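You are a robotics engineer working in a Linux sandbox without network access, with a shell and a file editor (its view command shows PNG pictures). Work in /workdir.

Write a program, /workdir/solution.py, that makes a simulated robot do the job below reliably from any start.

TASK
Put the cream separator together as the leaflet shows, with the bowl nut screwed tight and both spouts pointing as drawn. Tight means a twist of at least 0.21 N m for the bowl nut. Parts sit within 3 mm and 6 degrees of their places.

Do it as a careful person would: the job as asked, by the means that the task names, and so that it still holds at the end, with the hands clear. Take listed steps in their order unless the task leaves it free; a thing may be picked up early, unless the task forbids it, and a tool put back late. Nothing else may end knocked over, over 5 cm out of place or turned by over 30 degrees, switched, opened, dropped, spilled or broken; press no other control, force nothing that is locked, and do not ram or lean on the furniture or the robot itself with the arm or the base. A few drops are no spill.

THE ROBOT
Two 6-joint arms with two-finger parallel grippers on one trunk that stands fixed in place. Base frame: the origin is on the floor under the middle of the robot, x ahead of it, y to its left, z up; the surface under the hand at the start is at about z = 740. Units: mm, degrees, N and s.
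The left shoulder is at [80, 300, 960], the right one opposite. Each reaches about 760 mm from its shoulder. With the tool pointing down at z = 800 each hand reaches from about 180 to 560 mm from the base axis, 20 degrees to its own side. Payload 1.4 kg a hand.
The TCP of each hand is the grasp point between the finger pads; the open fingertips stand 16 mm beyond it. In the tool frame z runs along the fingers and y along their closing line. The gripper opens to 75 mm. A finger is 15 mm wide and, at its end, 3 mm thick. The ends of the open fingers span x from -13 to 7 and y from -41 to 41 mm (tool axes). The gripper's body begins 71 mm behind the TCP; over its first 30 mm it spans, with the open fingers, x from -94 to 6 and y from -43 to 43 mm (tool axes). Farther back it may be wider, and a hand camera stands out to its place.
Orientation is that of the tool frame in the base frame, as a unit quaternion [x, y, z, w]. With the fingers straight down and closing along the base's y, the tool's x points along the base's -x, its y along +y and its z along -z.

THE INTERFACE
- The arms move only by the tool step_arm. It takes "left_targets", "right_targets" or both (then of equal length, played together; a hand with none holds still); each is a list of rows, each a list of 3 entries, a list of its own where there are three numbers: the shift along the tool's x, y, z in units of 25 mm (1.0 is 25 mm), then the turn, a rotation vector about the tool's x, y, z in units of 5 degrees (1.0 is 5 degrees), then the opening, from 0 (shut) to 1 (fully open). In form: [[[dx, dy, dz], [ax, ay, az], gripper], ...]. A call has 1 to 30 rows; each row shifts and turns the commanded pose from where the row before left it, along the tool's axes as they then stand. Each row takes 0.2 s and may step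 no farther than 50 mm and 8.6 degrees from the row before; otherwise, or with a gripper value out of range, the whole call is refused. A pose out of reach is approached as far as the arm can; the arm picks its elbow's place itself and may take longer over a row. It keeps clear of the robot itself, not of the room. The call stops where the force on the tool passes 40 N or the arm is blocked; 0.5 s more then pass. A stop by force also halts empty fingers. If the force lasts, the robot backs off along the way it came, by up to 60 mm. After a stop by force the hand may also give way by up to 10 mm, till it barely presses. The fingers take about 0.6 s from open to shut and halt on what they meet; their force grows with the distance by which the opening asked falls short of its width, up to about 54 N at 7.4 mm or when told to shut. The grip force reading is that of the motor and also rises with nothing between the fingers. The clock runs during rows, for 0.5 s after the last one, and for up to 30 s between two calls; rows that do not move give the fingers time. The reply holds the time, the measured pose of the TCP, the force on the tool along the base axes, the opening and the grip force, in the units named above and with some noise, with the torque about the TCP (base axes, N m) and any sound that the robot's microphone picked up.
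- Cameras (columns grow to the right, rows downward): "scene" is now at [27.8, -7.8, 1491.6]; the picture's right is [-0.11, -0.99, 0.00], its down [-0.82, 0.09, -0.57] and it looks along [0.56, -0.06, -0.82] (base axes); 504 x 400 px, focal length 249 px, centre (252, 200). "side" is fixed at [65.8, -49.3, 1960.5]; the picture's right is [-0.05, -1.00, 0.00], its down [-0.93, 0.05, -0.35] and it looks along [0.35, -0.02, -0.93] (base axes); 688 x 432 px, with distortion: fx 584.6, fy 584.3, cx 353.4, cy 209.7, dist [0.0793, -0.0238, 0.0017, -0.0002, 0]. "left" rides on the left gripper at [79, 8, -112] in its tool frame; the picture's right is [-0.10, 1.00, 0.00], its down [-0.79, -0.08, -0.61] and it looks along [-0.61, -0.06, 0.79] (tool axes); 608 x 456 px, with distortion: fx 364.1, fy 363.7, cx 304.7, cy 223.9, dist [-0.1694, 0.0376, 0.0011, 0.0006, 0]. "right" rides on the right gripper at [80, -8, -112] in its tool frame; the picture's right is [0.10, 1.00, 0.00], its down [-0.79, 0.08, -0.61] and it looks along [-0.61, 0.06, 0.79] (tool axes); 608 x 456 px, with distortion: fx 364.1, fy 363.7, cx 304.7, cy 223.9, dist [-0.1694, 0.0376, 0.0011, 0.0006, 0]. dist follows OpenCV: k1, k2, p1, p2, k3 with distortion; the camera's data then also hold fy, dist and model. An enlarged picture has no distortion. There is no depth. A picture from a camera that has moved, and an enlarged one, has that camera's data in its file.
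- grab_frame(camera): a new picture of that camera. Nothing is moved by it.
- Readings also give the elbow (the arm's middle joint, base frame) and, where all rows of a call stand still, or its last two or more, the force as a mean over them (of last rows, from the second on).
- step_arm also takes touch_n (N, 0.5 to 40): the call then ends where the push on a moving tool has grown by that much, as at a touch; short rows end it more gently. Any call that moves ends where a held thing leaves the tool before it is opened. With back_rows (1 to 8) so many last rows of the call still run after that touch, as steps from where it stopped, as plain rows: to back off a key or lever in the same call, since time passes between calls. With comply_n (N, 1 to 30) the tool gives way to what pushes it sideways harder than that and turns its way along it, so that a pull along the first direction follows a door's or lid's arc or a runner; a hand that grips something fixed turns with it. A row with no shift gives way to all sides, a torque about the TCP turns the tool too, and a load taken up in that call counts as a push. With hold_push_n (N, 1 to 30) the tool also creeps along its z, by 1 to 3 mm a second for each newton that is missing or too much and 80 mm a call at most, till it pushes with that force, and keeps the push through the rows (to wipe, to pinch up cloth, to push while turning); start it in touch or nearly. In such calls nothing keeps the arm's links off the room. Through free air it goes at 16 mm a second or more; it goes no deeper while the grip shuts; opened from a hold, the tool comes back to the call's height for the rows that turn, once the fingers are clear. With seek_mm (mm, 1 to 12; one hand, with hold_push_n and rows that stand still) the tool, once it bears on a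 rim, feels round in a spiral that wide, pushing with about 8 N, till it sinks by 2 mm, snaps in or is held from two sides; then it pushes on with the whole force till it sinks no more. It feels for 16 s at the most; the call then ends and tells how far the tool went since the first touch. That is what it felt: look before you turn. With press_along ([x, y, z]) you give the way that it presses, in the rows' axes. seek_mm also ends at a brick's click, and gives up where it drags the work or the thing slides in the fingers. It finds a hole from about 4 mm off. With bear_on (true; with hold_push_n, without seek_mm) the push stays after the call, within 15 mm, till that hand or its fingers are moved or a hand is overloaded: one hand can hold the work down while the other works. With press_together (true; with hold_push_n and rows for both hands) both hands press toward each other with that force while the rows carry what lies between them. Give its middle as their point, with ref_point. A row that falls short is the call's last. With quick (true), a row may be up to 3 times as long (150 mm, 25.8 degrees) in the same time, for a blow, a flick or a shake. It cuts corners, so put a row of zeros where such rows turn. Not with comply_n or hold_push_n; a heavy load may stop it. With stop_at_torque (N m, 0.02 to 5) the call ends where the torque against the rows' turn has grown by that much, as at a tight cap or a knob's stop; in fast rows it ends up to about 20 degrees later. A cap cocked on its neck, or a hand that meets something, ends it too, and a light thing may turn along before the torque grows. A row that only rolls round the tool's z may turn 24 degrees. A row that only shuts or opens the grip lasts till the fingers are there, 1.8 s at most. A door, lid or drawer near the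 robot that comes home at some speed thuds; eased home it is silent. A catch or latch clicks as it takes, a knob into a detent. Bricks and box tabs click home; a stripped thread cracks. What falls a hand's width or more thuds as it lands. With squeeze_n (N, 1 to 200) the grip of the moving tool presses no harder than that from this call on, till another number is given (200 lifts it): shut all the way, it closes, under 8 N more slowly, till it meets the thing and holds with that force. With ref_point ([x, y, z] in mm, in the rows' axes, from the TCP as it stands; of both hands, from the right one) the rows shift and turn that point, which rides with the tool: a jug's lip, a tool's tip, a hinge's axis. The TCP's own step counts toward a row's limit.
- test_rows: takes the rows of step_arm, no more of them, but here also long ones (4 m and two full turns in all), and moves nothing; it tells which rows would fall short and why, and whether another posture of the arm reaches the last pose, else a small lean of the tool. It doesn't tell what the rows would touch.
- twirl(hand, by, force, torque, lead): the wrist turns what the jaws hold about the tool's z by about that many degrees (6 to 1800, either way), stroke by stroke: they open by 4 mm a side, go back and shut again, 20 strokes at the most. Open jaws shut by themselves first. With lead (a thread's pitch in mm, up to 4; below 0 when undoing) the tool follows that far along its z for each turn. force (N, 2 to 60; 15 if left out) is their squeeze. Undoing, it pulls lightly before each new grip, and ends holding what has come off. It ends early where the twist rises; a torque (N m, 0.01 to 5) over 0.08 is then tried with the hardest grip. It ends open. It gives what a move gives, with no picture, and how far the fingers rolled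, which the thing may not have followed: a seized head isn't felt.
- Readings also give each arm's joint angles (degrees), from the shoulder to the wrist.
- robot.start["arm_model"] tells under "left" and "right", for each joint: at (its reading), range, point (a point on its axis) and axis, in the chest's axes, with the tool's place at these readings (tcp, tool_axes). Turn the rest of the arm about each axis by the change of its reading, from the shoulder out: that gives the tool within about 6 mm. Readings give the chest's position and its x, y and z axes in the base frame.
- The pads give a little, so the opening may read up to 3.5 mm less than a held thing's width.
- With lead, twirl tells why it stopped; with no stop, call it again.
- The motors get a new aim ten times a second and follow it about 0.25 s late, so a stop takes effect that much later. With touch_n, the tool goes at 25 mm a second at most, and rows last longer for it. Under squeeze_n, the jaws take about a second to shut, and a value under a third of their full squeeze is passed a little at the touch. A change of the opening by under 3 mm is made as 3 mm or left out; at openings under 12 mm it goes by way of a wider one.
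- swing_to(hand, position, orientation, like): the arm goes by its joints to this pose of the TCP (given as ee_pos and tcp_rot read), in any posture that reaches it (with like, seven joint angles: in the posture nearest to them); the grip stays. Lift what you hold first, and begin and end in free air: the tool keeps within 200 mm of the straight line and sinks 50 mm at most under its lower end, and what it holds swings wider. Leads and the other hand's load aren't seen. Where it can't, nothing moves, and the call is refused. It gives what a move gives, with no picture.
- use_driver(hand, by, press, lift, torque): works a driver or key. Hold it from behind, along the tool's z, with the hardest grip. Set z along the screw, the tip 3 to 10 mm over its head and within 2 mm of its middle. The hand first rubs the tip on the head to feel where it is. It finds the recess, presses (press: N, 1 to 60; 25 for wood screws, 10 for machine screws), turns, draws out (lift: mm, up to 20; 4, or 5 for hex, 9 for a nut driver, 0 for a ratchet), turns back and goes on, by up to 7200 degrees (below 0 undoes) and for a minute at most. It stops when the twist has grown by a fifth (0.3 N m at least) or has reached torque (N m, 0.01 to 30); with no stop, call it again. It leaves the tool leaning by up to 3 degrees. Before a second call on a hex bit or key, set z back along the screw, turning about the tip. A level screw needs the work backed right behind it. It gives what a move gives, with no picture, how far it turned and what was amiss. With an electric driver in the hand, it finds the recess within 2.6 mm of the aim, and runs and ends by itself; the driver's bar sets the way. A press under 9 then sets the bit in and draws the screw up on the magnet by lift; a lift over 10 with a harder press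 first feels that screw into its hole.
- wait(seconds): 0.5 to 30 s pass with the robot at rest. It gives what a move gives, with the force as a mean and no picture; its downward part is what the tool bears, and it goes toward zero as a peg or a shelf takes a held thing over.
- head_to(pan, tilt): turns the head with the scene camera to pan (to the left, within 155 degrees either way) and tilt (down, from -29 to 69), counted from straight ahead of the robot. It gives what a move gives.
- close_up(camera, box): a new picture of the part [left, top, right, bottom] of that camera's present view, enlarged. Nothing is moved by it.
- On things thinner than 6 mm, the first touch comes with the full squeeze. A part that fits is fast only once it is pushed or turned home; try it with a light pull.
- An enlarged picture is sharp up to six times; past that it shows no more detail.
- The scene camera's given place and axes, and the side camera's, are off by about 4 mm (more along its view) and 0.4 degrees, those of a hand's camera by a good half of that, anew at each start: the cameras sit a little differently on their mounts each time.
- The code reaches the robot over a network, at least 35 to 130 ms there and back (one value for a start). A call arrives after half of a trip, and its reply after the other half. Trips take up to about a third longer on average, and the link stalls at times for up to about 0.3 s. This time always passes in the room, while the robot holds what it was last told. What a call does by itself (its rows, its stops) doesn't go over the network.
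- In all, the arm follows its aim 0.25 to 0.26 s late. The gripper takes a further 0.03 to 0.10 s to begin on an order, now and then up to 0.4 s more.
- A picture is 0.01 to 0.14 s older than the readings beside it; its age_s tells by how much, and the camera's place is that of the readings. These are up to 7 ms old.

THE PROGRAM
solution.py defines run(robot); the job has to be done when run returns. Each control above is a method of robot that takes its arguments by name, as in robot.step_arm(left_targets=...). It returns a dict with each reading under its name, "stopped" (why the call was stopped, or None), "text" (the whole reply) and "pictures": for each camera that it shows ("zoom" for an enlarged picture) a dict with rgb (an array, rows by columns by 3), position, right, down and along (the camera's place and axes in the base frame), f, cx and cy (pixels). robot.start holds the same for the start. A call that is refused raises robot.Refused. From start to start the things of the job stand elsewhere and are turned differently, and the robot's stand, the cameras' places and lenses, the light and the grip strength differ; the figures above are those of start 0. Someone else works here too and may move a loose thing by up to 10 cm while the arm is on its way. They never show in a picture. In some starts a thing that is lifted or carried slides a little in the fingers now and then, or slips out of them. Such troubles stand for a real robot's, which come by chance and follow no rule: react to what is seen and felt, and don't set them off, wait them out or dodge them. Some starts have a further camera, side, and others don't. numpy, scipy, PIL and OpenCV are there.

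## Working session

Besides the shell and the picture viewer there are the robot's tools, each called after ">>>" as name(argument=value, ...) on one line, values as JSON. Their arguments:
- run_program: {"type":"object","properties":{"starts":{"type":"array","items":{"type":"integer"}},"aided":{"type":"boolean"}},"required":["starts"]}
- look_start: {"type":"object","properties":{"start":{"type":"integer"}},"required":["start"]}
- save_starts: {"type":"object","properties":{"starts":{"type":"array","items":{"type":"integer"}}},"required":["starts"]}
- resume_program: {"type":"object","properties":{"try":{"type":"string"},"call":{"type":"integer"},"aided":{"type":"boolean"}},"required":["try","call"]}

Start 0 reads:
time_s: 0.0
left_ee_pos: [306.6, 297.9, 1032.3]
left_tcp_rot: [0.004, 1.0, -0.003, 0.003]
left_ft_force: [-0.2, 0.1, -0.1]
left_ft_torque: [-0.01, -0.03, 0.01]
left_opening: 74.9
left_grip_force: 0.0
left_joint angles: [0.2, 4.8, 0.0, 87.7, 87.3, 89.6, -0.3]
left_elbow: [101.9, 299.9, 1223.0]
right_ee_pos: [203.1, -509.1, 1031.2]
right_tcp_rot: [0.004, 1.0, -0.005, 0.001]
right_ft_force: [0.6, 0.3, -0.3]
right_ft_torque: [0.01, -0.04, 0.01]
right_opening: 74.9
right_grip_force: 0.0
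right_joint angles: [-48.0, 2.4, 0.0, 90.4, 86.7, 90.3, -47.6]
right_elbow: [81.0, -323.0, 1224.1]
chest position: [-0.0, -0.0, 960.2]
chest axes: [[1.0, -0.0002, 0.0], [0.0002, 1.0, 0.0], [0.0, 0.0, 1.0]]
head pan, tilt: [-6.0, 55.4]
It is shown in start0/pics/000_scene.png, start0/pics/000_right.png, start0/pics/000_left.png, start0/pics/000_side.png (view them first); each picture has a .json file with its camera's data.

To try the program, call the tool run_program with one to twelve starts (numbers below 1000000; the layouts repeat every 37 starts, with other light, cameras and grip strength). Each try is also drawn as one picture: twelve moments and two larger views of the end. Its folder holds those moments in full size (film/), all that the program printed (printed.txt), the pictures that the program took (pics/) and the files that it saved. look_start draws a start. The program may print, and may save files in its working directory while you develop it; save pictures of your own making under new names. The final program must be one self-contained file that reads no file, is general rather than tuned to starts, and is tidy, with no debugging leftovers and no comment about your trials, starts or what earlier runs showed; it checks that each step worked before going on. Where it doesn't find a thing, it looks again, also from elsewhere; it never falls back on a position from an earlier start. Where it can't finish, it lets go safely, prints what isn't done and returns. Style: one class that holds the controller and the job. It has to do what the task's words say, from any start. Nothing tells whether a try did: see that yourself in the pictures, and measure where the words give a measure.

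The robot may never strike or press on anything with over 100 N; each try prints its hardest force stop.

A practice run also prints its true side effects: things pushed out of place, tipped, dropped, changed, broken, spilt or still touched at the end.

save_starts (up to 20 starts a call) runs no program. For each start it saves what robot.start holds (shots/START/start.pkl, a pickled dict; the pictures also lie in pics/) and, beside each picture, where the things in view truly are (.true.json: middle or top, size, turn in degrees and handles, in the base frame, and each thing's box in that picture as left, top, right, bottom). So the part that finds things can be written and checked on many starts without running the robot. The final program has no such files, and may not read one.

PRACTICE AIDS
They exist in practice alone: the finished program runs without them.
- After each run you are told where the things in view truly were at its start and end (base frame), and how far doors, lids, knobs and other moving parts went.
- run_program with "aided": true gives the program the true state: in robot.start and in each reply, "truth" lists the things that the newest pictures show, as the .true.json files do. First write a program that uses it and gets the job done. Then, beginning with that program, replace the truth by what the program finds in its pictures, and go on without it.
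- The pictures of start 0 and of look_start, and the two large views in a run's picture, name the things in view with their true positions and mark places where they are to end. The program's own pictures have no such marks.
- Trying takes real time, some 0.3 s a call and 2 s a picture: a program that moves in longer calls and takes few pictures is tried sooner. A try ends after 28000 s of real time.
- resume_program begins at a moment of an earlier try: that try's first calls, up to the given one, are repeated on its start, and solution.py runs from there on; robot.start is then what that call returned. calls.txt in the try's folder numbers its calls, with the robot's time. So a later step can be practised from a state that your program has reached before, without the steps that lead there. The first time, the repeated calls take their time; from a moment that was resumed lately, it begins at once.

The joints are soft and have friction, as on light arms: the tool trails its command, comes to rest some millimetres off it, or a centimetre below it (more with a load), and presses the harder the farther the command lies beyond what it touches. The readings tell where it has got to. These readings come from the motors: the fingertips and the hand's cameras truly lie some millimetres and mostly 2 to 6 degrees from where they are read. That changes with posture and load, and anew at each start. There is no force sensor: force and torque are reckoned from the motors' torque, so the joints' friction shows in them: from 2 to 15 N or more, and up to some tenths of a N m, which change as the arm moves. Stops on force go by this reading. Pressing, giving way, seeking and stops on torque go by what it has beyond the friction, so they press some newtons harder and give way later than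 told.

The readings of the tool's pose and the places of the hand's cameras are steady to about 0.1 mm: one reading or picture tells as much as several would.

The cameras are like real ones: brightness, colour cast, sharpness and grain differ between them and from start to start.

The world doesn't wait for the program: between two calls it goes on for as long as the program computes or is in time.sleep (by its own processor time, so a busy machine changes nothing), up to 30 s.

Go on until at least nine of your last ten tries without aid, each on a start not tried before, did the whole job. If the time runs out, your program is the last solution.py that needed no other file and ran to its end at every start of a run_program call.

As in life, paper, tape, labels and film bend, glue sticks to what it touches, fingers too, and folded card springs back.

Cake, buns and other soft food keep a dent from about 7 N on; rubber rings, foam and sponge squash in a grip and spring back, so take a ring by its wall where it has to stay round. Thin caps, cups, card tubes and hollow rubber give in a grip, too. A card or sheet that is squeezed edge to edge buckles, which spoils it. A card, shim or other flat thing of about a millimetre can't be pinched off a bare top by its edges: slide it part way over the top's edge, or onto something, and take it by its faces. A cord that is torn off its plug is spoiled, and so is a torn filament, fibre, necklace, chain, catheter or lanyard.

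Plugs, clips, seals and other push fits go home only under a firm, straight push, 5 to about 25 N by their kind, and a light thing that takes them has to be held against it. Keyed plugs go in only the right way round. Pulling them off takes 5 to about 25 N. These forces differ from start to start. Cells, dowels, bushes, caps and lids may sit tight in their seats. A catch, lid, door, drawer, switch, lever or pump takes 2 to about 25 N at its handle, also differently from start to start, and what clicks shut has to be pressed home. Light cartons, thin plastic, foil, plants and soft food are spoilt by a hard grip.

```bash
cd /workdir && ls -laR . | head -50 && cat start0/pics/*.json && nproc && free -g && python3 -V
```

```text
.:
total 16
drwxr-xr-x  4 agent agent 4096 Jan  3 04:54 .
drwxr-xr-x 22 root  root  4096 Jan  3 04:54 ..
drwxr-xr-x  2 agent agent 4096 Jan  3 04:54 pics
drwxr-xr-x  3 agent agent 4096 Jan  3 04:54 start0

./pics:
total 8
drwxr-xr-x 2 agent agent 4096 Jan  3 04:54 .
drwxr-xr-x 4 agent agent 4096 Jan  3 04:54 ..

./start0:
total 12
drwxr-xr-x 3 agent agent 4096 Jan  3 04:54 .
drwxr-xr-x 4 agent agent 4096 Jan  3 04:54 ..
drwxr-xr-x 2 agent agent 4096 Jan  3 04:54 pics

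./start0/pics:
total 1664
drwxr-xr-x 2 agent agent   4096 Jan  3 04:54 .
drwxr-xr-x 3 agent agent   4096 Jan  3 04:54 ..
-rw-r--r-- 1 agent agent    276 Jan  1  1970 000_left.json
-rw-r--r-- 1 agent agent 403110 Jan  1  1970 000_left.png
-rw-r--r-- 1 agent agent    276 Jan  1  1970 000_right.json
-rw-r--r-- 1 agent agent 381746 Jan  1  1970 000_right.png
-rw-r--r-- 1 agent agent    194 Jan  1  1970 000_scene.json
-rw-r--r-- 1 agent agent 367081 Jan  1  1970 000_scene.png
-rw-r--r-- 1 agent agent    275 Jan  1  1970 000_side.json
-rw-r--r-- 1 agent agent 519643 Jan  1  1970 000_side.png
{"position": [227.0, 306.8, 1143.1], "right": [0.1042, 0.9945, -0.0069], "down": [0.7844, -0.0779, 0.6152], "along": [0.6114, -0.0696, -0.7883], "f": 364.1, "cx": 304.7, "cy": 223.9, "fy": 363.7, "dist": [-0.1694, 0.0376, 0.0011, 0.0006, 0], "model": "radial", "age_s": 0.038}{"position": [123.3, -515.3, 1143.1], "right": [-0.0913, 0.9958, -0.0094], "down": [0.7872, 0.0779, 0.6116], "along": [0.6098, 0.0484, -0.7911], "f": 364.1, "cx": 304.7, "cy": 223.9, "fy": 363.7, "dist": [-0.1694, 0.0376, 0.0011, 0.0006, 0], "model": "radial", "age_s": 0.041}{"position": [27.8, -7.8, 1491.6], "right": [-0.1054, -0.9944, 0.0], "down": [-0.8185, 0.0868, -0.5679], "along": [0.5647, -0.0599, -0.8231], "f": 248.6, "cx": 252.0, "cy": 200.0, "age_s": 0.03}{"position": [65.8, -49.3, 1960.5], "right": [-0.0526, -0.9986, 0.0], "down": [-0.9337, 0.0492, -0.3548], "along": [0.3543, -0.0187, -0.9349], "f": 584.6, "cx": 353.4, "cy": 209.7, "fy": 584.3, "dist": [0.0793, -0.0238, 0.0017, -0.0002, 0], "model": "radial", "age_s": 0.026}2
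               total        used        free      shared  buff/cache   available
Mem:               3           0           3           0           0           3
Swap:              0           0           0
Python 3.13.15
```

View /workdir/start0/pics/000_scene.png

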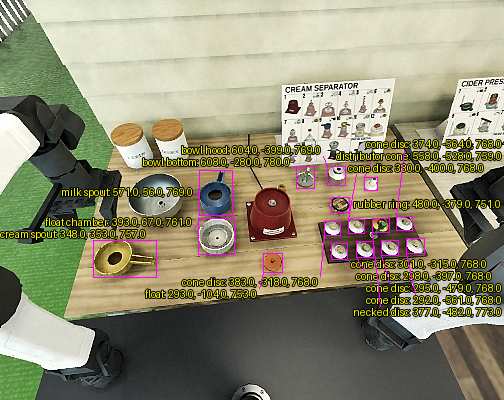

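View /workdir/start0/pics/000_right.png

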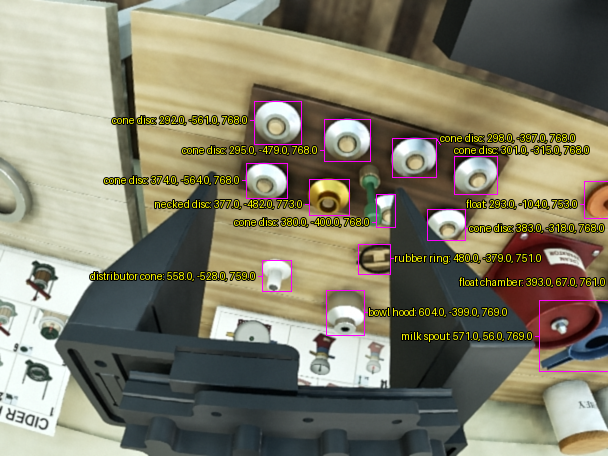

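View /workdir/start0/pics/000_left.png

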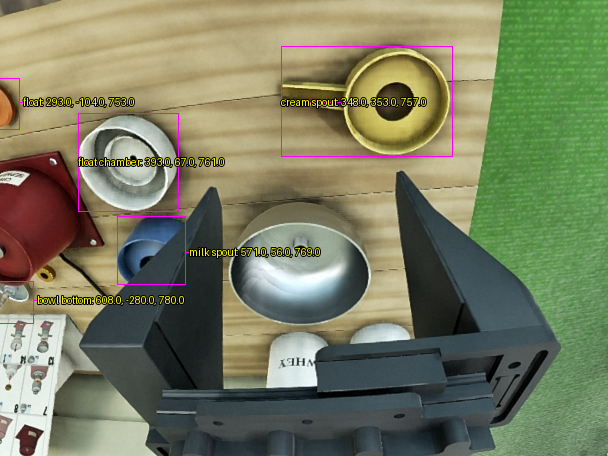

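View /workdir/start0/pics/000_side.png

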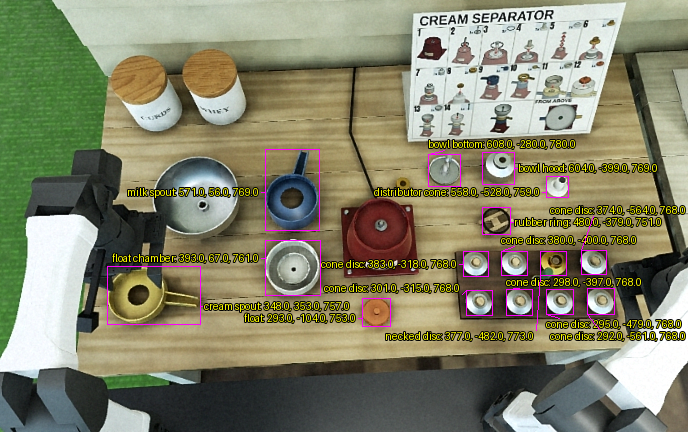

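>>> save_starts(starts=[0,1,2,3,4,5,6,7,8,9,10,11,12,13,14,15,16,17,18,19])

```text
shots/0: start.pkl, pics/000_scene.true.json, pics/000_right.true.json, pics/000_left.true.json, pics/000_side.true.json
shots/1: start.pkl, pics/000_scene.true.json, pics/000_right.true.json, pics/000_left.true.json, pics/000_side.true.json
shots/2: start.pkl, pics/000_scene.true.json, pics/000_right.true.json, pics/000_left.true.json, pics/000_side.true.json
shots/3: start.pkl, pics/000_scene.true.json, pics/000_right.true.json, pics/000_left.true.json, pics/000_side.true.json
shots/4: start.pkl, pics/000_scene.true.json, pics/000_right.true.json, pics/000_left.true.json, pics/000_side.true.json
shots/5: start.pkl, pics/000_scene.true.json, pics/000_right.true.json, pics/000_left.true.json, pics/000_side.true.json
shots/6: start.pkl, pics/000_scene.true.json, pics/000_right.true.json, pics/000_left.true.json, pics/000_side.true.json
shots/7: start.pkl, pics/000_scene.true.json, pics/000_right.true.json, pics/000_left.true.json, pics/000_side.true.json
shots/8: start.pkl, pics/000_scene.true.json, pics/000_right.true.json, pics/000_left.true.json, pics/000_side.true.json
shots/9: start.pkl, pics/000_scene.true.json, pics/000_right.true.json, pics/000_left.true.json, pics/000_side.true.json
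shots/10: start.pkl, pics/000_scene.true.json, pics/000_right.true.json, pics/000_left.true.json, pics/000_side.true.json
shots/11: start.pkl, pics/000_scene.true.json, pics/000_right.true.json, pics/000_left.true.json, pics/000_side.true.json
shots/12: start.pkl, pics/000_scene.true.json, pics/000_right.true.json, pics/000_left.true.json, pics/000_side.true.json
shots/13: start.pkl, pics/000_scene.true.json, pics/000_right.true.json, pics/000_left.true.json, pics/000_side.true.json
shots/14: start.pkl, pics/000_scene.true.json, pics/000_right.true.json, pics/000_left.true.json, pics/000_side.true.json
shots/15: start.pkl, pics/000_scene.true.json, pics/000_right.true.json, pics/000_left.true.json, pics/000_side.true.json
shots/16: start.pkl, pics/000_scene.true.json, pics/000_right.true.json, pics/000_left.true.json, pics/000_side.true.json
shots/17: start.pkl, pics/000_scene.true.json, pics/000_right.true.json, pics/000_left.true.json, pics/000_side.true.json
shots/18: start.pkl, pics/000_scene.true.json, pics/000_right.true.json, pics/000_left.true.json, pics/000_side.true.json
shots/19: start.pkl, pics/000_scene.true.json, pics/000_right.true.json, pics/000_left.true.json, pics/000_side.true.json
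```

```bash
cd /workdir && ls -R shots | head -40; cat shots/0/pics/*side*.true.json
```

```text
shots:
0
1
10
11
12
13
14
15
16
17
18
19
2
3
4
5
6
7
8
9

shots/0:
pics
start.pkl

shots/0/pics:
000_left.json
000_left.png
000_left.true.json
000_right.json
000_right.png
000_right.true.json
000_scene.json
000_scene.png
000_scene.true.json
000_side.json
000_side.png
000_side.true.json

{"time_s": 0.0, "things": [{"name": "bowl bottom", "centre": [608.0, -280.0, 780.0], "size": [70.0, 70.0, 80.0], "yaw": 97.0, "tilt": 0, "foot_top_z": [740.0, 820.0], "box": [428, 154, 460, 186]}, {"name": "rubber ring", "centre": [480.0, -379.0, 751.0], "size": [62.0, 62.0, 4.0], "yaw": -68.0, "tilt": 0, "foot_top_z": [749.0, 753.0], "box": [482, 207, 510, 234]}, {"name": "distributor cone", "centre": [558.0, -528.0, 759.0], "size": [48.0, 48.0, 39.0], "yaw": 40.0, "tilt": 0, "foot_top_z": [740.0, 779.0], "box": [546, 176, 568, 197]}, {"name": "cone disc", "centre": [301.0, -315.0, 768.0], "size": [52.0, 51.0, 10.0], "yaw": -92.0, "tilt": 0, "foot_top_z": [763.0, 773.0], "box": [466, 290, 492, 315]}, {"name": "cone disc", "centre": [298.0, -397.0, 768.0], "size": [52.0, 51.0, 10.0], "yaw": -92.0, "tilt": 0, "foot_top_z": [763.0, 773.0], "box": [506, 289, 532, 315]}, {"name": "cone disc", "centre": [295.0, -479.0, 768.0], "size": [52.0, 51.0, 10.0], "yaw": -92.0, "tilt": 0, "foot_top_z": [763.0, 773.0], "box": [546, 289, 573, 314]}, {"name": "cone disc", "centre": [292.0, -561.0, 768.0], "size": [52.0, 51.0, 10.0], "yaw": -92.0, "tilt": 0, "foot_top_z": [763.0, 773.0], "box": [587, 288, 614, 314]}, {"name": "cone disc", "centre": [383.0, -318.0, 768.0], "size": [52.0, 51.0, 10.0], "yaw": -92.0, "tilt": 0, "foot_top_z": [763.0, 773.0], "box": [463, 251, 488, 276]}, {"name": "cone disc", "centre":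 [380.0, -400.0, 768.0], "size": [52.0, 51.0, 10.0], "yaw": -92.0, "tilt": 0, "foot_top_z": [763.0, 773.0], "box": [501, 251, 527, 275]}, {"name": "cone disc", "centre": [374.0, -564.0, 768.0], "size": [52.0, 51.0, 10.0], "yaw": -92.0, "tilt": 0, "foot_top_z": [763.0, 773.0], "box": [581, 250, 606, 274]}, {"name": "necked disc", "centre": [377.0, -482.0, 773.0], "size": [52.0, 51.0, 21.0], "yaw": -92.0, "tilt": 0, "foot_top_z": [763.0, 784.0], "box": [540, 251, 566, 275]}, {"name": "bowl hood", "centre": [604.0, -399.0, 769.0], "size": [63.0, 63.0, 59.0], "yaw": -117.0, "tilt": 0, "foot_top_z": [740.0, 799.0], "box": [482, 152, 514, 184]}, {"name": "milk spout", "centre": [571.0, 56.0, 769.0], "size": [178.0, 112.0, 59.0], "yaw": -14.0, "tilt": 0, "foot_top_z": [740.0, 799.0], "box": [265, 149, 319, 230]}, {"name": "cream spout", "centre": [348.0, 353.0, 757.0], "size": [178.0, 112.0, 34.0], "yaw": -100.0, "tilt": 0, "foot_top_z": [740.0, 774.0], "box": [107, 266, 200, 324]}, {"name": "float chamber", "centre": [393.0, 67.0, 761.0], "size": [112.0, 112.0, 43.0], "yaw": -179.0, "tilt": 0, "foot_top_z": [740.0, 783.0], "box": [265, 240, 320, 295]}, {"name": "float", "centre": [293.0, -104.0, 753.0], "size": [58.0, 58.0, 26.0], "yaw": -144.0, "tilt": 0, "foot_top_z": [740.0, 766.0], "box": [362, 298, 390, 326]}]}
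```

```bash
cd /workdir && cat > t.py <<'E'
import pickle,json,glob
s=pickle.load(open('shots/0/start.pkl','rb'))
for k,v in s.items():
    if k=='pictures':
        for c,p in v.items(): print(c,{kk:(vv if kk!='rgb' else vv.shape) for kk,vv in p.items()})
    else: print(k,':',v)
names={}
for f in glob.glob('shots/*/pics/*.true.json'):
    for t in json.load(open(f))['things']:
        names.setdefault(t['name'],set()).add(tuple(t.get('size',())))
for n,v in names.items(): print(n,v)
E
python3 t.py; pip list 2>/dev/null
```

```text
stopped : None
text : time_s: 0.0
left_ee_pos: [306.6, 297.9, 1032.3]
left_tcp_rot: [0.004, 1.0, -0.003, 0.003]
left_ft_force: [-0.2, 0.1, -0.1]
left_ft_torque: [-0.01, -0.03, 0.01]
left_opening: 74.9
left_grip_force: 0.0
left_joint angles: [0.2, 4.8, 0.0, 87.7, 87.3, 89.6, -0.3]
left_elbow: [101.9, 299.9, 1223.0]
right_ee_pos: [203.1, -509.1, 1031.2]
right_tcp_rot: [0.004, 1.0, -0.005, 0.001]
right_ft_force: [0.6, 0.3, -0.3]
right_ft_torque: [0.01, -0.04, 0.01]
right_opening: 74.9
right_grip_force: 0.0
right_joint angles: [-48.0, 2.4, 0.0, 90.4, 86.7, 90.3, -47.6]
right_elbow: [81.0, -323.0, 1224.1]
chest position: [-0.0, -0.0, 960.2]
chest axes: [[1.0, -0.0002, 0.0], [0.0002, 1.0, 0.0], [0.0, 0.0, 1.0]]
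head pan, tilt: [-6.0, 55.4]
time_s : 0.0
left_ee_pos : [306.6, 297.9, 1032.3]
left_tcp_rot : [0.004, 1.0, -0.003, 0.003]
left_ft_force : [-0.2, 0.1, -0.1]
left_ft_torque : [-0.01, -0.03, 0.01]
left_opening : 74.9
left_grip_force : 0.0
left_joint angles : [0.2, 4.8, 0.0, 87.7, 87.3, 89.6, -0.3]
left_elbow : [101.9, 299.9, 1223.0]
right_ee_pos : [203.1, -509.1, 1031.2]
right_tcp_rot : [0.004, 1.0, -0.005, 0.001]
right_ft_force : [0.6, 0.3, -0.3]
right_ft_torque : [0.01, -0.04, 0.01]
right_opening : 74.9
right_grip_force : 0.0
right_joint angles : [-48.0, 2.4, 0.0, 90.4, 86.7, 90.3, -47.6]
right_elbow : [81.0, -323.0, 1224.1]
chest position : [-0.0, -0.0, 960.2]
chest axes : [[1.0, -0.0002, 0.0], [0.0002, 1.0, 0.0], [0.0, 0.0, 1.0]]
head pan, tilt : [-6.0, 55.4]
scene {'position': array([  27.8,   -7.8, 1491.6]), 'right': array([-0.1054, -0.9944,  0.    ]), 'down': array([-0.8185,  0.0868, -0.5679]), 'along': array([ 0.5647, -0.0599, -0.8231]), 'f': 248.6, 'cx': 252.0, 'cy': 200.0, 'age_s': 0.03, 'rgb': (400, 504, 3)}
right {'position': array([ 123.3, -515.3, 1143.1]), 'right': array([-0.0913,  0.9958, -0.0094]), 'down': array([0.7872, 0.0779, 0.6116]), 'along': array([ 0.6098,  0.0484, -0.7911]), 'f': 364.1, 'cx': 304.7, 'cy': 223.9, 'fy': 363.7, 'dist': array([-0.1694,  0.0376,  0.0011,  0.0006,  0.    ]), 'model': 'radial', 'age_s': 0.041, 'rgb': (456, 608, 3)}
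left {'position': array([ 227. ,  306.8, 1143.1]), 'right': array([ 0.1042,  0.9945, -0.0069]), 'down': array([ 0.7844, -0.0779,  0.6152]), 'along': array([ 0.6114, -0.0696, -0.7883]), 'f': 364.1, 'cx': 304.7, 'cy': 223.9, 'fy': 363.7, 'dist': array([-0.1694,  0.0376,  0.0011,  0.0006,  0.    ]), 'model': 'radial', 'age_s': 0.038, 'rgb': (456, 608, 3)}
side {'position': array([  65.8,  -49.3, 1960.5]), 'right': array([-0.0526, -0.9986,  0.    ]), 'down': array([-0.9337,  0.0492, -0.3548]), 'along': array([ 0.3543, -0.0187, -0.9349]), 'f': 584.6, 'cx': 353.4, 'cy': 209.7, 'fy': 584.3, 'dist': array([ 0.0793, -0.0238,  0.0017, -0.0002,  0.    ]), 'model': 'radial', 'age_s': 0.026, 'rgb': (432, 688, 3)}
arm_model : {'left': {'at': [0.21, 4.79, 0.0, 87.65, 87.27, 89.58, -0.28], 'range': [[-148.0, 173.0], [-88.0, 118.0], [0.0, 0.0], [2.0, 175.0], [-88.0, 88.0], [2.0, 178.0], [-118.0, 118.0]], 'point': [[60.0, 300.0, -40.9], [80.0, 299.9, 0.0], [80.0, 299.9, 0.0], [102.1, 299.8, 263.1], [349.4, 298.9, 312.6], [389.3, 298.8, 238.8], [349.9, 298.7, 203.3]], 'axis': [[0.0, 0.0, -1.0], [0.0037, 1.0, 0.0], [0.0, 0.0, 0.0], [0.0037, 1.0, 0.0], [0.0037, 1.0, 0.0], [1.0, -0.0037, 0.005], [-0.005, 0.0073, 1.0]], 'slides': [False, False, False, False, False, False, False], 'tcp': [306.6, 298.1, 72.1], 'tool_axes': [[-1.0, 0.0085, -0.005], [0.0086, 0.9999, -0.0073], [0.005, -0.0073, -1.0]]}, 'right': {'at': [-48.05, 2.45, 0.0, 90.4, 86.67, 90.28, -47.59], 'range': [[-148.0, 173.0], [-88.0, 118.0], [0.0, 0.0], [2.0, 175.0], [-88.0, 88.0], [2.0, 178.0], [-118.0, 118.0]], 'point': [[60.0, -300.0, -40.9], [73.4, -314.9, 0.0], [73.4, -314.9, 0.0], [80.9, -323.2, 263.8], [246.5, -507.4, 311.5], [273.3, -537.3, 237.9], [247.0, -508.3, 202.2]], 'axis': [[0.0, 0.0, 1.0], [0.7437, 0.6685, 0.0], [0.0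, 0.0, 0.0], [0.7437, 0.6685, 0.0], [0.7437, 0.6685, 0.0], [-0.6685, 0.7437, -0.0086], [0.0021, -0.0096, -1.0]], 'slides': [False, False, False, False, False, False, False], 'tcp': [203.3, -509.2, 71.1], 'tool_axes': [[-1.0, 0.008, -0.0022], [0.008, 0.9999, -0.0096], [0.0021, -0.0096, -1.0]]}}
bowl bottom {(70.0, 70.0, 80.0)}
rubber ring {(62.0, 62.0, 4.0)}
distributor cone {(48.0, 48.0, 39.0)}
cone disc {(52.0, 51.0, 10.0)}
necked disc {(52.0, 51.0, 21.0)}
bowl hood {(63.0, 63.0, 59.0)}
milk spout {(178.0, 112.0, 59.0)}
cream spout {(178.0, 112.0, 34.0)}
float chamber {(112.0, 112.0, 43.0)}
float {(58.0, 58.0, 26.0)}
```

>>> save_starts(starts=[20,21,22,23,24,25,26,27,28,29,30,31,32,33,34,35,36])

```text
shots/20: start.pkl, pics/000_scene.true.json, pics/000_right.true.json, pics/000_left.true.json, pics/000_side.true.json
shots/21: start.pkl, pics/000_scene.true.json, pics/000_right.true.json, pics/000_left.true.json, pics/000_side.true.json
shots/22: start.pkl, pics/000_scene.true.json, pics/000_right.true.json, pics/000_left.true.json, pics/000_side.true.json
shots/23: start.pkl, pics/000_scene.true.json, pics/000_right.true.json, pics/000_left.true.json, pics/000_side.true.json
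shots/24: start.pkl, pics/000_scene.true.json, pics/000_right.true.json, pics/000_left.true.json, pics/000_side.true.json
shots/25: start.pkl, pics/000_scene.true.json, pics/000_right.true.json, pics/000_left.true.json, pics/000_side.true.json
shots/26: start.pkl, pics/000_scene.true.json, pics/000_right.true.json, pics/000_left.true.json, pics/000_side.true.json
shots/27: start.pkl, pics/000_scene.true.json, pics/000_right.true.json, pics/000_left.true.json, pics/000_side.true.json
shots/28: start.pkl, pics/000_scene.true.json, pics/000_right.true.json, pics/000_left.true.json, pics/000_side.true.json
shots/29: start.pkl, pics/000_scene.true.json, pics/000_right.true.json, pics/000_left.true.json, pics/000_side.true.json
shots/30: start.pkl, pics/000_scene.true.json, pics/000_right.true.json, pics/000_left.true.json, pics/000_side.true.json
shots/31: start.pkl, pics/000_scene.true.json, pics/000_right.true.json, pics/000_left.true.json, pics/000_side.true.json
shots/32: start.pkl, pics/000_scene.true.json, pics/000_right.true.json, pics/000_left.true.json, pics/000_side.true.json
shots/33: start.pkl, pics/000_scene.true.json, pics/000_right.true.json, pics/000_left.true.json, pics/000_side.true.json
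shots/34: start.pkl, pics/000_scene.true.json, pics/000_right.true.json, pics/000_left.true.json, pics/000_side.true.json
shots/35: start.pkl, pics/000_scene.true.json, pics/000_right.true.json, pics/000_left.true.json, pics/000_side.true.json
shots/36: start.pkl, pics/000_scene.true.json, pics/000_right.true.json, pics/000_left.true.json, pics/000_side.true.json
```

```bash
cd /workdir && mkdir -p v && cat > t.py <<'E'
import pickle,json,glob,cv2,numpy as np
for cam in ['side','scene']:
  for k in range(0,36,9):
    ims=[]
    for i in range(k,k+9):
        s=pickle.load(open(f'shots/{i}/start.pkl','rb'))
        im=s['pictures'][cam]['rgb'][:,:,::-1].copy()
        if cam=='side': print(i,[ (c,p['rgb'].shape,p['f']) for c,p in s['pictures'].items()], s['pictures']['side']['position'],s['chest position'],s['head pan, tilt'])
        im=cv2.resize(im,(688,432) if cam=='side' else (630,500))
        cv2.putText(im,str(i),(5,25),0,1,(0,0,255),2)
        ims.append(im)
    cv2.imwrite(f'v/{cam}{k}.png',np.vstack([np.hstack(ims[j:j+3]) for j in (0,3,6)]))
E
python3 t.py
cat > solution.py <<'E'
def run(robot):
    r=robot.close_up(camera='scene',box=[275,70,405,175])
    r=robot.close_up(camera='scene',box=[278,78,345,130])
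    r=robot.close_up(camera='scene',box=[333,75,400,127])
    r=robot.close_up(camera='scene',box=[278,115,345,168])
    r=robot.close_up(camera='scene',box=[333,115,400,168])
    r=robot.close_up(camera='scene',box=[235,175,315,245])
    r=robot.close_up(camera='scene',box=[270,150,390,220])
    r=robot.close_up(camera='scene',box=[310,190,435,275])
    r=robot.close_up(camera='scene',box=[120,160,245,260])
    r=robot.close_up(camera='scene',box=[85,225,165,285])
    r=robot.close_up(camera='scene',box=[240,240,310,290])
    print(r['text']); print({k:v for k,v in r['pictures']['zoom'].items() if k!='rgb'}, r['pictures']['zoom']['rgb'].shape)
    print(robot.start.get('truth'))
    print([x for x in dir(robot) if not x.startswith('_')])
E
```

```text
0 [('scene', (400, 504, 3), 248.6), ('right', (456, 608, 3), 364.1), ('left', (456, 608, 3), 364.1), ('side', (432, 688, 3), 584.6)] [  65.8  -49.3 1960.5] [-0.0, -0.0, 960.2] [-6.0, 55.4]
1 [('scene', (400, 504, 3), 196.6), ('right', (456, 608, 3), 364.1), ('left', (456, 608, 3), 364.1), ('side', (432, 688, 3), 346.5)] [ 515.5   12.6 1983. ] [-0.0, -0.0, 959.9] [-3.4, 51.6]
2 [('scene', (400, 504, 3), 191.3), ('right', (456, 608, 3), 364.1), ('left', (456, 608, 3), 364.1), ('side', (432, 688, 3), 584.6)] [  94.7   88.9 2257. ] [0.1, 0.1, 960.1] [9.2, 59.0]
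3 [('scene', (400, 504, 3), 229.7), ('right', (456, 608, 3), 364.1), ('left', (456, 608, 3), 364.1), ('side', (432, 688, 3), 584.6)] [  44.8 -468.7 2288.7] [-0.0, -0.0, 960.1] [-4.8, 60.8]
4 [('scene', (400, 504, 3), 230.4), ('right', (456, 608, 3), 364.1), ('left', (456, 608, 3), 364.1), ('side', (432, 688, 3), 548.3)] [ 680.5 -184.1 1922.1] [-0.2, 0.1, 960.0] [-7.2, 64.9]
5 [('scene', (400, 504, 3), 222.3), ('right', (456, 608, 3), 364.1), ('left', (456, 608, 3), 364.1), ('side', (432, 688, 3), 380.0)] [ 581.3  -50.6 2007.6] [-0.0, -0.1, 960.0] [2.4, 60.1]
6 [('scene', (400, 504, 3), 222.1), ('right', (456, 608, 3), 364.1), ('left', (456, 608, 3), 364.1), ('side', (432, 688, 3), 584.6)] [-117.6  369.3 2270. ] [0.2, 0.0, 960.0] [0.8, 60.4]
7 [('scene', (400, 504, 3), 197.7), ('right', (456, 608, 3), 364.1), ('left', (456, 608, 3), 364.1), ('side', (432, 688, 3), 350.0)] [ 189.3  260.4 1953.7] [-0.0, -0.1, 959.9] [-2.6, 61.8]
8 [('scene', (400, 504, 3), 196.8), ('right', (456, 608, 3), 364.1), ('left', (456, 608, 3), 364.1), ('side', (432, 688, 3), 437.6)] [ 660.5 -277.4 1973.9] [0.1, -0.1, 960.0] [-10.8, 61.1]
9 [('scene', (400, 504, 3), 224.4), ('right', (456, 608, 3), 364.1), ('left', (456, 608, 3), 364.1), ('side', (432, 688, 3), 384.6)] [ 475.8   51.5 1967.1] [0.2, 0.1, 960.0] [9.2, 63.3]
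10 [('scene', (400, 504, 3), 227.1), ('right', (456, 608, 3), 364.1), ('left', (456, 608, 3), 364.1), ('side', (432, 688, 3), 552.2)] [ 733.5   14.7 1918. ] [-0.2, 0.0, 959.7] [9.9, 62.2]
11 [('scene', (400, 504, 3), 228.1), ('right', (456, 608, 3), 364.1), ('left', (456, 608, 3), 364.1), ('side', (432, 688, 3), 562.0)] [ -23.4   59.6 1995.7] [0.0, 0.1, 960.1] [9.4, 62.6]
12 [('scene', (400, 504, 3), 207.2), ('right', (456, 608, 3), 364.1), ('left', (456, 608, 3), 364.1), ('side', (432, 688, 3), 584.6)] [  53.7 -531.2 2199.8] [-0.0, -0.0, 959.9] [-6.4, 60.9]
13 [('scene', (400, 504, 3), 199.8), ('right', (456, 608, 3), 364.1), ('left', (456, 608, 3), 364.1), ('side', (432, 688, 3), 442.3)] [ 109.8 -182.2 1954.9] [-0.1, -0.1, 960.1] [1.6, 68.0]
14 [('scene', (400, 504, 3), 237.4), ('right', (456, 608, 3), 364.1), ('left', (456, 608, 3), 364.1), ('side', (432, 688, 3), 570.3)] [ 633.2  -59.8 1981. ] [-0.0, -0.2, 959.9] [-5.3, 60.0]
15 [('scene', (400, 504, 3), 191.6), ('right', (456, 608, 3), 364.1), ('left', (456, 608, 3), 364.1), ('side', (432, 688, 3), 531.2)] [  79.1   -6.7 1890.3] [-0.0, 0.0, 960.1] [16.1, 62.2]
16 [('scene', (400, 504, 3), 221.7), ('right', (456, 608, 3), 364.1), ('left', (456, 608, 3), 364.1), ('side', (432, 688, 3), 541.3)] [ 391.5 -512.5 2276.5] [-0.1, 0.2, 959.9] [-7.6, 61.9]
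17 [('scene', (400, 504, 3), 215.7), ('right', (456, 608, 3), 364.1), ('left', (456, 608, 3), 364.1), ('side', (432, 688, 3), 357.8)] [ 421.8 -240.7 1992.8] [-0.2, 0.0, 959.9] [-2.6, 60.1]
18 [('scene', (400, 504, 3), 206.2), ('right', (456, 608, 3), 364.1), ('left', (456, 608, 3), 364.1), ('side', (432, 688, 3), 373.5)] [ 175.5  190.6 1893.7] [-0.1, -0.0, 959.8] [-1.3, 54.7]
19 [('scene', (400, 504, 3), 230.5), ('right', (456, 608, 3), 364.1), ('left', (456, 608, 3), 364.1), ('side', (432, 688, 3), 584.6)] [ 728.8  216.6 2293.4] [0.1, 0.1, 960.0] [-2.0, 58.4]
20 [('scene', (400, 504, 3), 244.6), ('right', (456, 608, 3), 364.1), ('left', (456, 608, 3), 364.1), ('side', (432, 688, 3), 409.8)] [ 181.3 -375.6 1934.9] [0.1, 0.1, 960.1] [-5.0, 61.9]
21 [('scene', (400, 504, 3), 260.2), ('right', (456, 608, 3), 364.1), ('left', (456, 608, 3), 364.1), ('side', (432, 688, 3), 434.2)] [ 374.8 -233.7 1961.3] [-0.1, -0.2, 960.0] [-4.5, 62.3]
22 [('scene', (400, 504, 3), 255.3), ('right', (456, 608, 3), 364.1), ('left', (456, 608, 3), 364.1), ('side', (432, 688, 3), 414.5)] [ 163.8 -339.4 1991.9] [0.0, -0.1, 959.9] [-2.0, 60.2]
23 [('scene', (400, 504, 3), 224.9), ('right', (456, 608, 3), 364.1), ('left', (456, 608, 3), 364.1), ('side', (432, 688, 3), 482.1)] [ 222.4 -243.4 1947.2] [-0.1, 0.0, 960.0] [-0.9, 60.5]
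24 [('scene', (400, 504, 3), 222.9), ('right', (456, 608, 3), 364.1), ('left', (456, 608, 3), 364.1), ('side', (432, 688, 3), 477.3)] [  68.7  213.9 1977. ] [0.2, -0.0, 959.9] [17.1, 65.0]
25 [('scene', (400, 504, 3), 213.3), ('right', (456, 608, 3), 364.1), ('left', (456, 608, 3), 364.1), ('side', (432, 688, 3), 528.5)] [ 219.8   18.  1946.4] [0.0, -0.0, 960.1] [3.2, 60.2]
26 [('scene', (400, 504, 3), 191.6), ('right', (456, 608, 3), 364.1), ('left', (456, 608, 3), 364.1), ('side', (432, 688, 3), 391.6)] [ 588.5 -159.  1990.3] [-0.1, 0.2, 959.9] [2.9, 60.8]
27 [('scene', (400, 504, 3), 194.1), ('right', (456, 608, 3), 364.1), ('left', (456, 608, 3), 364.1), ('side', (432, 688, 3), 485.3)] [ 751.     4.8 1953.1] [0.0, 0.1, 960.0] [6.2, 59.6]
28 [('scene', (400, 504, 3), 187.9), ('right', (456, 608, 3), 364.1), ('left', (456, 608, 3), 364.1), ('side', (432, 688, 3), 476.6)] [ 126.2 -256.6 1947.5] [0.0, 0.1, 960.0] [-1.6, 62.2]
29 [('scene', (400, 504, 3), 216.9), ('right', (456, 608, 3), 364.1), ('left', (456, 608, 3), 364.1), ('side', (432, 688, 3), 426.4)] [ 640.5 -242.6 1930.4] [-0.1, -0.1, 960.0] [-6.2, 61.6]
30 [('scene', (400, 504, 3), 209.3), ('right', (456, 608, 3), 364.1), ('left', (456, 608, 3), 364.1), ('side', (432, 688, 3), 569.9)] [  35.8   70.6 1977.8] [0.0, 0.2, 960.0] [-6.6, 60.6]
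31 [('scene', (400, 504, 3), 252.7), ('right', (456, 608, 3), 364.1), ('left', (456, 608, 3), 364.1), ('side', (432, 688, 3), 515.5)] [ 228.1  -46.5 1954.9] [0.1, 0.1, 959.8] [-4.2, 59.5]
32 [('scene', (400, 504, 3), 223.6), ('right', (456, 608, 3), 364.1), ('left', (456, 608, 3), 364.1), ('side', (432, 688, 3), 377.9)] [ 627.5  -80.6 1973.8] [0.1, -0.1, 960.0] [16.5, 62.1]
33 [('scene', (400, 504, 3), 238.3), ('right', (456, 608, 3), 364.1), ('left', (456, 608, 3), 364.1), ('side', (432, 688, 3), 401.9)] [ 241.9 -398.  1909.4] [-0.0, 0.2, 960.0] [-2.3, 58.7]
34 [('scene', (400, 504, 3), 221.0), ('right', (456, 608, 3), 364.1), ('left', (456, 608, 3), 364.1), ('side', (432, 688, 3), 501.2)] [ 700.  -162.1 1900.7] [-0.1, -0.0, 960.1] [0.0, 59.0]
35 [('scene', (400, 504, 3), 213.9), ('right', (456, 608, 3), 364.1), ('left', (456, 608, 3), 364.1), ('side', (432, 688, 3), 584.6)] [  48.4  165.6 1873.2] [0.1, -0.1, 960.0] [-0.4, 60.8]
```

>>> run_program(starts=[0], aided=true)

```text
start 0: the program ran to its end; ended at 1 s after 11 calls; force stops 0; side effects: none; picture: runs/003_start0/film.png
truly, at the start (base frame, mm): bowl bottom middle [608.0, -280.0, 780.0], turned 97.0 degrees; rubber ring middle [480.0, -379.0, 751.0], turned -68.0 degrees; distributor cone middle [558.0, -528.0, 759.0], turned 40.0 degrees; cone disc middle [301.0, -315.0, 768.0], turned -92.0 degrees; cone disc middle [298.0, -397.0, 768.0], turned -92.0 degrees; cone disc middle [295.0, -479.0, 768.0], turned -92.0 degrees; cone disc middle [292.0, -561.0, 768.0], turned -92.0 degrees; cone disc middle [383.0, -318.0, 768.0], turned -92.0 degrees; cone disc middle [380.0, -400.0, 768.0], turned -92.0 degrees; cone disc middle [374.0, -564.0, 768.0], turned -92.0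 degrees; necked disc middle [377.0, -482.0, 773.0], turned -92.0 degrees; bowl hood middle [604.0, -399.0, 769.0], turned -117.0 degrees; milk spout middle [571.0, 56.0, 769.0], turned -14.0 degrees; cream spout middle [348.0, 353.0, 757.0], turned -100.0 degrees; float chamber middle [393.0, 67.0, 761.0], turned -179.0 degrees; float middle [293.0, -104.0, 753.0], turned -144.0 degrees
truly, at the end (base frame, mm): bowl bottom middle [608.0, -280.0, 780.0], turned 97.0 degrees; rubber ring middle [480.0, -379.0, 751.0], turned -68.0 degrees; distributor cone middle [558.0, -528.0, 759.0], turned 40.0 degrees; cone disc middle [301.0, -315.0, 768.0], turned -92.0 degrees; cone disc middle [298.0, -397.0, 768.0], turned -92.0 degrees; cone disc middle [295.0, -479.0, 768.0], turned -92.0 degrees; cone disc middle [292.0, -561.0, 768.0], turned -92.0 degrees; cone disc middle [383.0, -318.0, 768.0], turned -92.0 degrees; cone disc middle [380.0, -400.0, 768.0], turned -92.0 degrees; cone disc middle [374.0, -564.0, 768.0], turned -92.0 degrees; necked disc middle [377.0, -482.0, 773.0], turned -92.0 degrees; bowl hood middle [604.0, -399.0, 769.0], turned -117.0 degrees; milk spout middle [571.0, 56.0, 769.0], turned -14.0 degrees; cream spout middle [348.0, 353.0, 757.0], turned -100.0 degrees; float chamber middle [393.0, 67.0, 761.0], turned -179.0 degrees; float middle [293.0, -104.0, 753.0], turned -144.0 degrees
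 -7.8, 1491.6]), 'right': array([-0.1052, -0.9945,  0.    ]), 'down': array([-0.8186,  0.0866, -0.5679]), 'along': array([ 0.5647, -0.0597, -0.8231]), 'f': 1789.6, 'cx': 86.4, 'cy': -268.0, 'age_s': 0.039} (400, 504, 3)
[{'name': 'bowl bottom', 'centre': [608.0, -280.0, 780.0], 'size': [70.0, 70.0, 80.0], 'yaw': 97.0, 'tilt': 0, 'foot_top_z': [740.0, 820.0]}, {'name': 'rubber ring', 'centre': [480.0, -379.0, 751.0], 'size': [62.0, 62.0, 4.0], 'yaw': -68.0, 'tilt': 0, 'foot_top_z': [749.0, 753.0]}, {'name': 'distributor cone', 'centre': [558.0, -528.0, 759.0], 'size': [48.0, 48.0, 39.0], 'yaw': 40.0, 'tilt': 0, 'foot_top_z': [740.0, 779.0]}, {'name': 'cone disc', 'centre': [301.0, -315.0, 768.0], 'size': [52.0, 51.0, 10.0], 'yaw': -92.0, 'tilt': 0, 'foot_top_z': [763.0, 773.0]}, {'name': 'cone disc', 'centre': [298.0, -397.0, 768.0], 'size': [52.0, 51.0, 10.0], 'yaw': -92.0, 'tilt': 0, 'foot_top_z': [763.0, 773.0]}, {'name': 'cone disc', 'centre': [295.0, -479.0, 768.0], 'size': [52.0, 51.0, 10.0], 'yaw': -92.0, 'tilt': 0, 'foot_top_z': [763.0, 773.0]}, {'name': 'cone disc', 'centre': [292.0, -561.0, 768.0], 'size': [52.0, 51.0, 10.0], 'yaw': -92.0, 'tilt': 0, 'foot_top_z': [763.0, 773.0]}, {'name': 'cone disc', 'centre': [383.0, -318.0, 768.0], 'size': [52.0, 51.0, 10.0], 'yaw': -92.0, 'tilt': 0, 'foot_top_z': [763.0, 773.0]}, {'name': 'cone disc', 'centre': [380.0, -400.0, 768.0], 'size': [52.0, 51.0, 10.0], 'yaw': -92.0, 'tilt': 0, 'foot_top_z': [763.0, 773.0]}, {'name': 'cone disc', 'centre': [374.0, -564.0, 768.0], 'size': [52.0, 51.0, 10.0], 'yaw': -92.0, 'tilt': 0, 'foot_top_z': [763.0, 773.0]}, {'name': 'necked disc', 'centre': [377.0, -482.0, 773.0], 'size': [52.0, 51.0, 21.0], 'yaw': -92.0, 'tilt': 0, 'foot_top_z': [763.0, 784.0]}, {'name': 'bowl hood', 'centre':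 [604.0, -399.0, 769.0], 'size': [63.0, 63.0, 59.0], 'yaw': -117.0, 'tilt': 0, 'foot_top_z': [740.0, 799.0]}, {'name': 'milk spout', 'centre': [571.0, 56.0, 769.0], 'size': [178.0, 112.0, 59.0], 'yaw': -14.0, 'tilt': 0, 'foot_top_z': [740.0, 799.0]}, {'name': 'cream spout', 'centre': [348.0, 353.0, 757.0], 'size': [178.0, 112.0, 34.0], 'yaw': -100.0, 'tilt': 0, 'foot_top_z': [740.0, 774.0]}, {'name': 'float chamber', 'centre': [393.0, 67.0, 761.0], 'size': [112.0, 112.0, 43.0], 'yaw': -179.0, 'tilt': 0, 'foot_top_z': [740.0, 783.0]}, {'name': 'float', 'centre': [293.0, -104.0, 753.0], 'size': [58.0, 58.0, 26.0], 'yaw': -144.0, 'tilt': 0, 'foot_top_z': [740.0, 766.0]}]
['Refused', 'start']
```

View /workdir/v/side0.png

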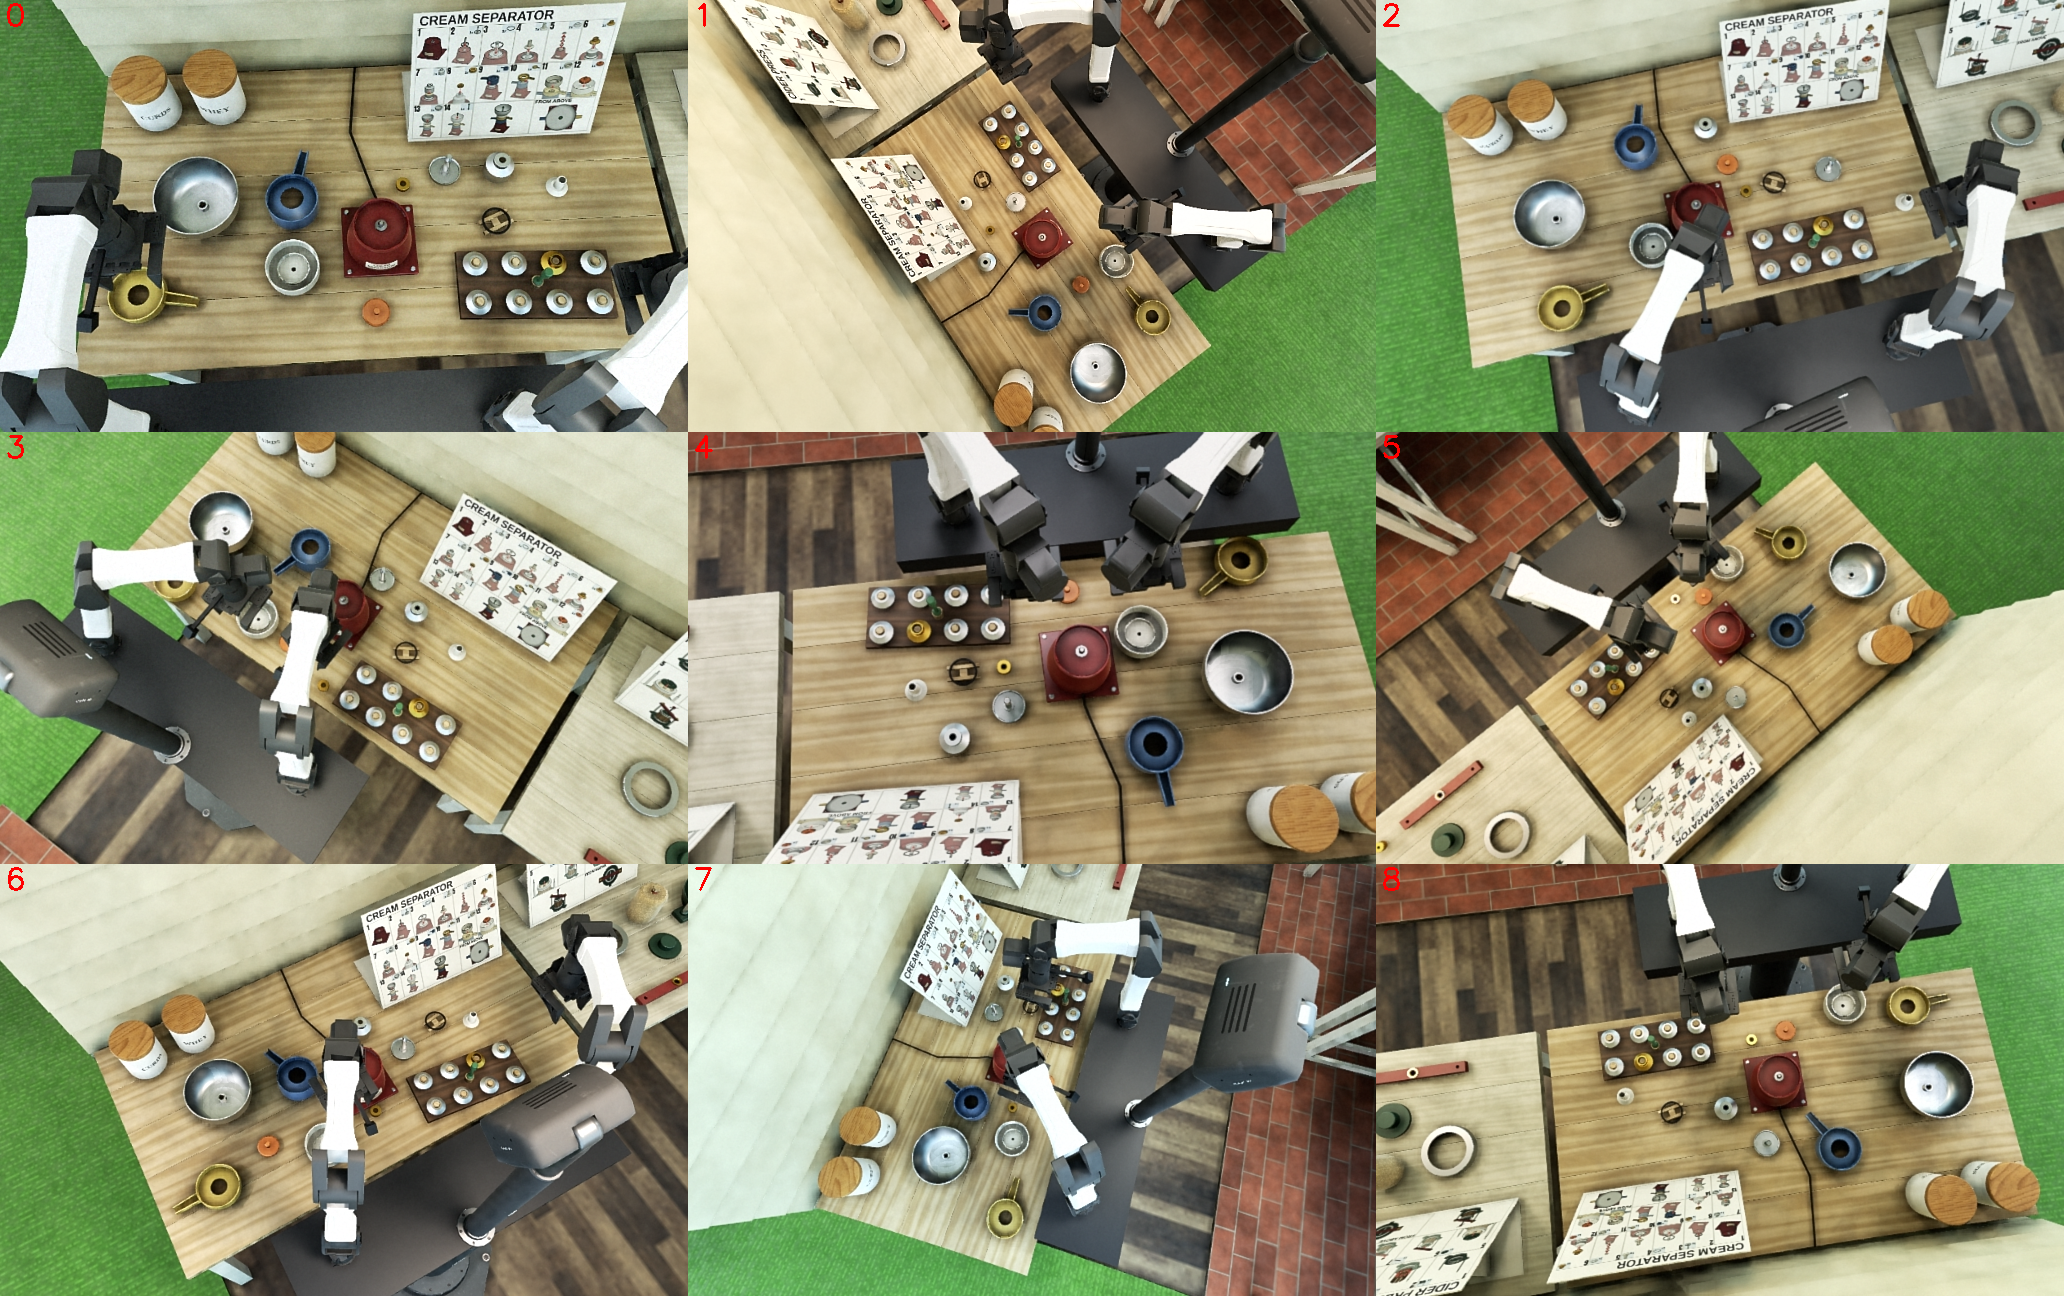

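```bash
cd /workdir && ls -R runs/003_start0; cat runs/003_start0/calls.txt; cat > mont.py <<'E'
import sys,cv2,numpy as np
# mont.py out cols scale files...
out=sys.argv[1];cols=int(sys.argv[2]);sc=float(sys.argv[3]);fs=sys.argv[4:]
ims=[cv2.imread(f) for f in fs]
h=max(i.shape[0] for i in ims);w=max(i.shape[1] for i in ims)
o=[]
for f,i in zip(fs,ims):
    c=np.zeros((h,w,3),np.uint8);c[:i.shape[0],:i.shape[1]]=i
    c=cv2.resize(c,None,fx=sc,fy=sc,interpolation=cv2.INTER_CUBIC if sc>1 else cv2.INTER_AREA)
    cv2.putText(c,f.split('/')[-1][:-4],(3,14),0,0.5,(255,0,255),1)
    o.append(c)
while len(o)%cols:o.append(o[0]*0)
cv2.imwrite(out,np.vstack([np.hstack(o[j:j+cols]) for j in range(0,len(o),cols)]))
E
P=runs/003_start0/pics; python3 mont.py v/a.png 2 2 $P/00[2-5]_zoom.png; python3 mont.py v/b.png 3 1.35 $P/00[6-9]_zoom.png $P/01*zoom.png
```

```text
runs/003_start0:
calls.txt
film
film.png
pics
printed.txt
solution.py

runs/003_start0/film:
00_0s.png
01_0s.png
02_0s.png
03_0s.png
04_0s.png
05_0s.png
06_1s.png
07_1s.png
08_1s.png
09_1s.png
10_1s.png
11_1s.png

runs/003_start0/pics:
000_left.json
000_left.png
000_right.json
000_right.png
000_scene.json
000_scene.png
000_side.json
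000_side.png
001_zoom.json
001_zoom.png
002_zoom.json
002_zoom.png
003_zoom.json
003_zoom.png
004_zoom.json
004_zoom.png
005_zoom.json
005_zoom.png
006_zoom.json
006_zoom.png
007_zoom.json
007_zoom.png
008_zoom.json
008_zoom.png
009_zoom.json
009_zoom.png
010_zoom.json
010_zoom.png
011_zoom.json
011_zoom.png
1 0.1 s close_up
2 0.1 s close_up
3 0.2 s close_up
4 0.2 s close_up
5 0.3 s close_up
6 0.3 s close_up
7 0.4 s close_up
8 0.5 s close_up
9 0.5 s close_up
10 0.6 s close_up
11 0.6 s close_up
```

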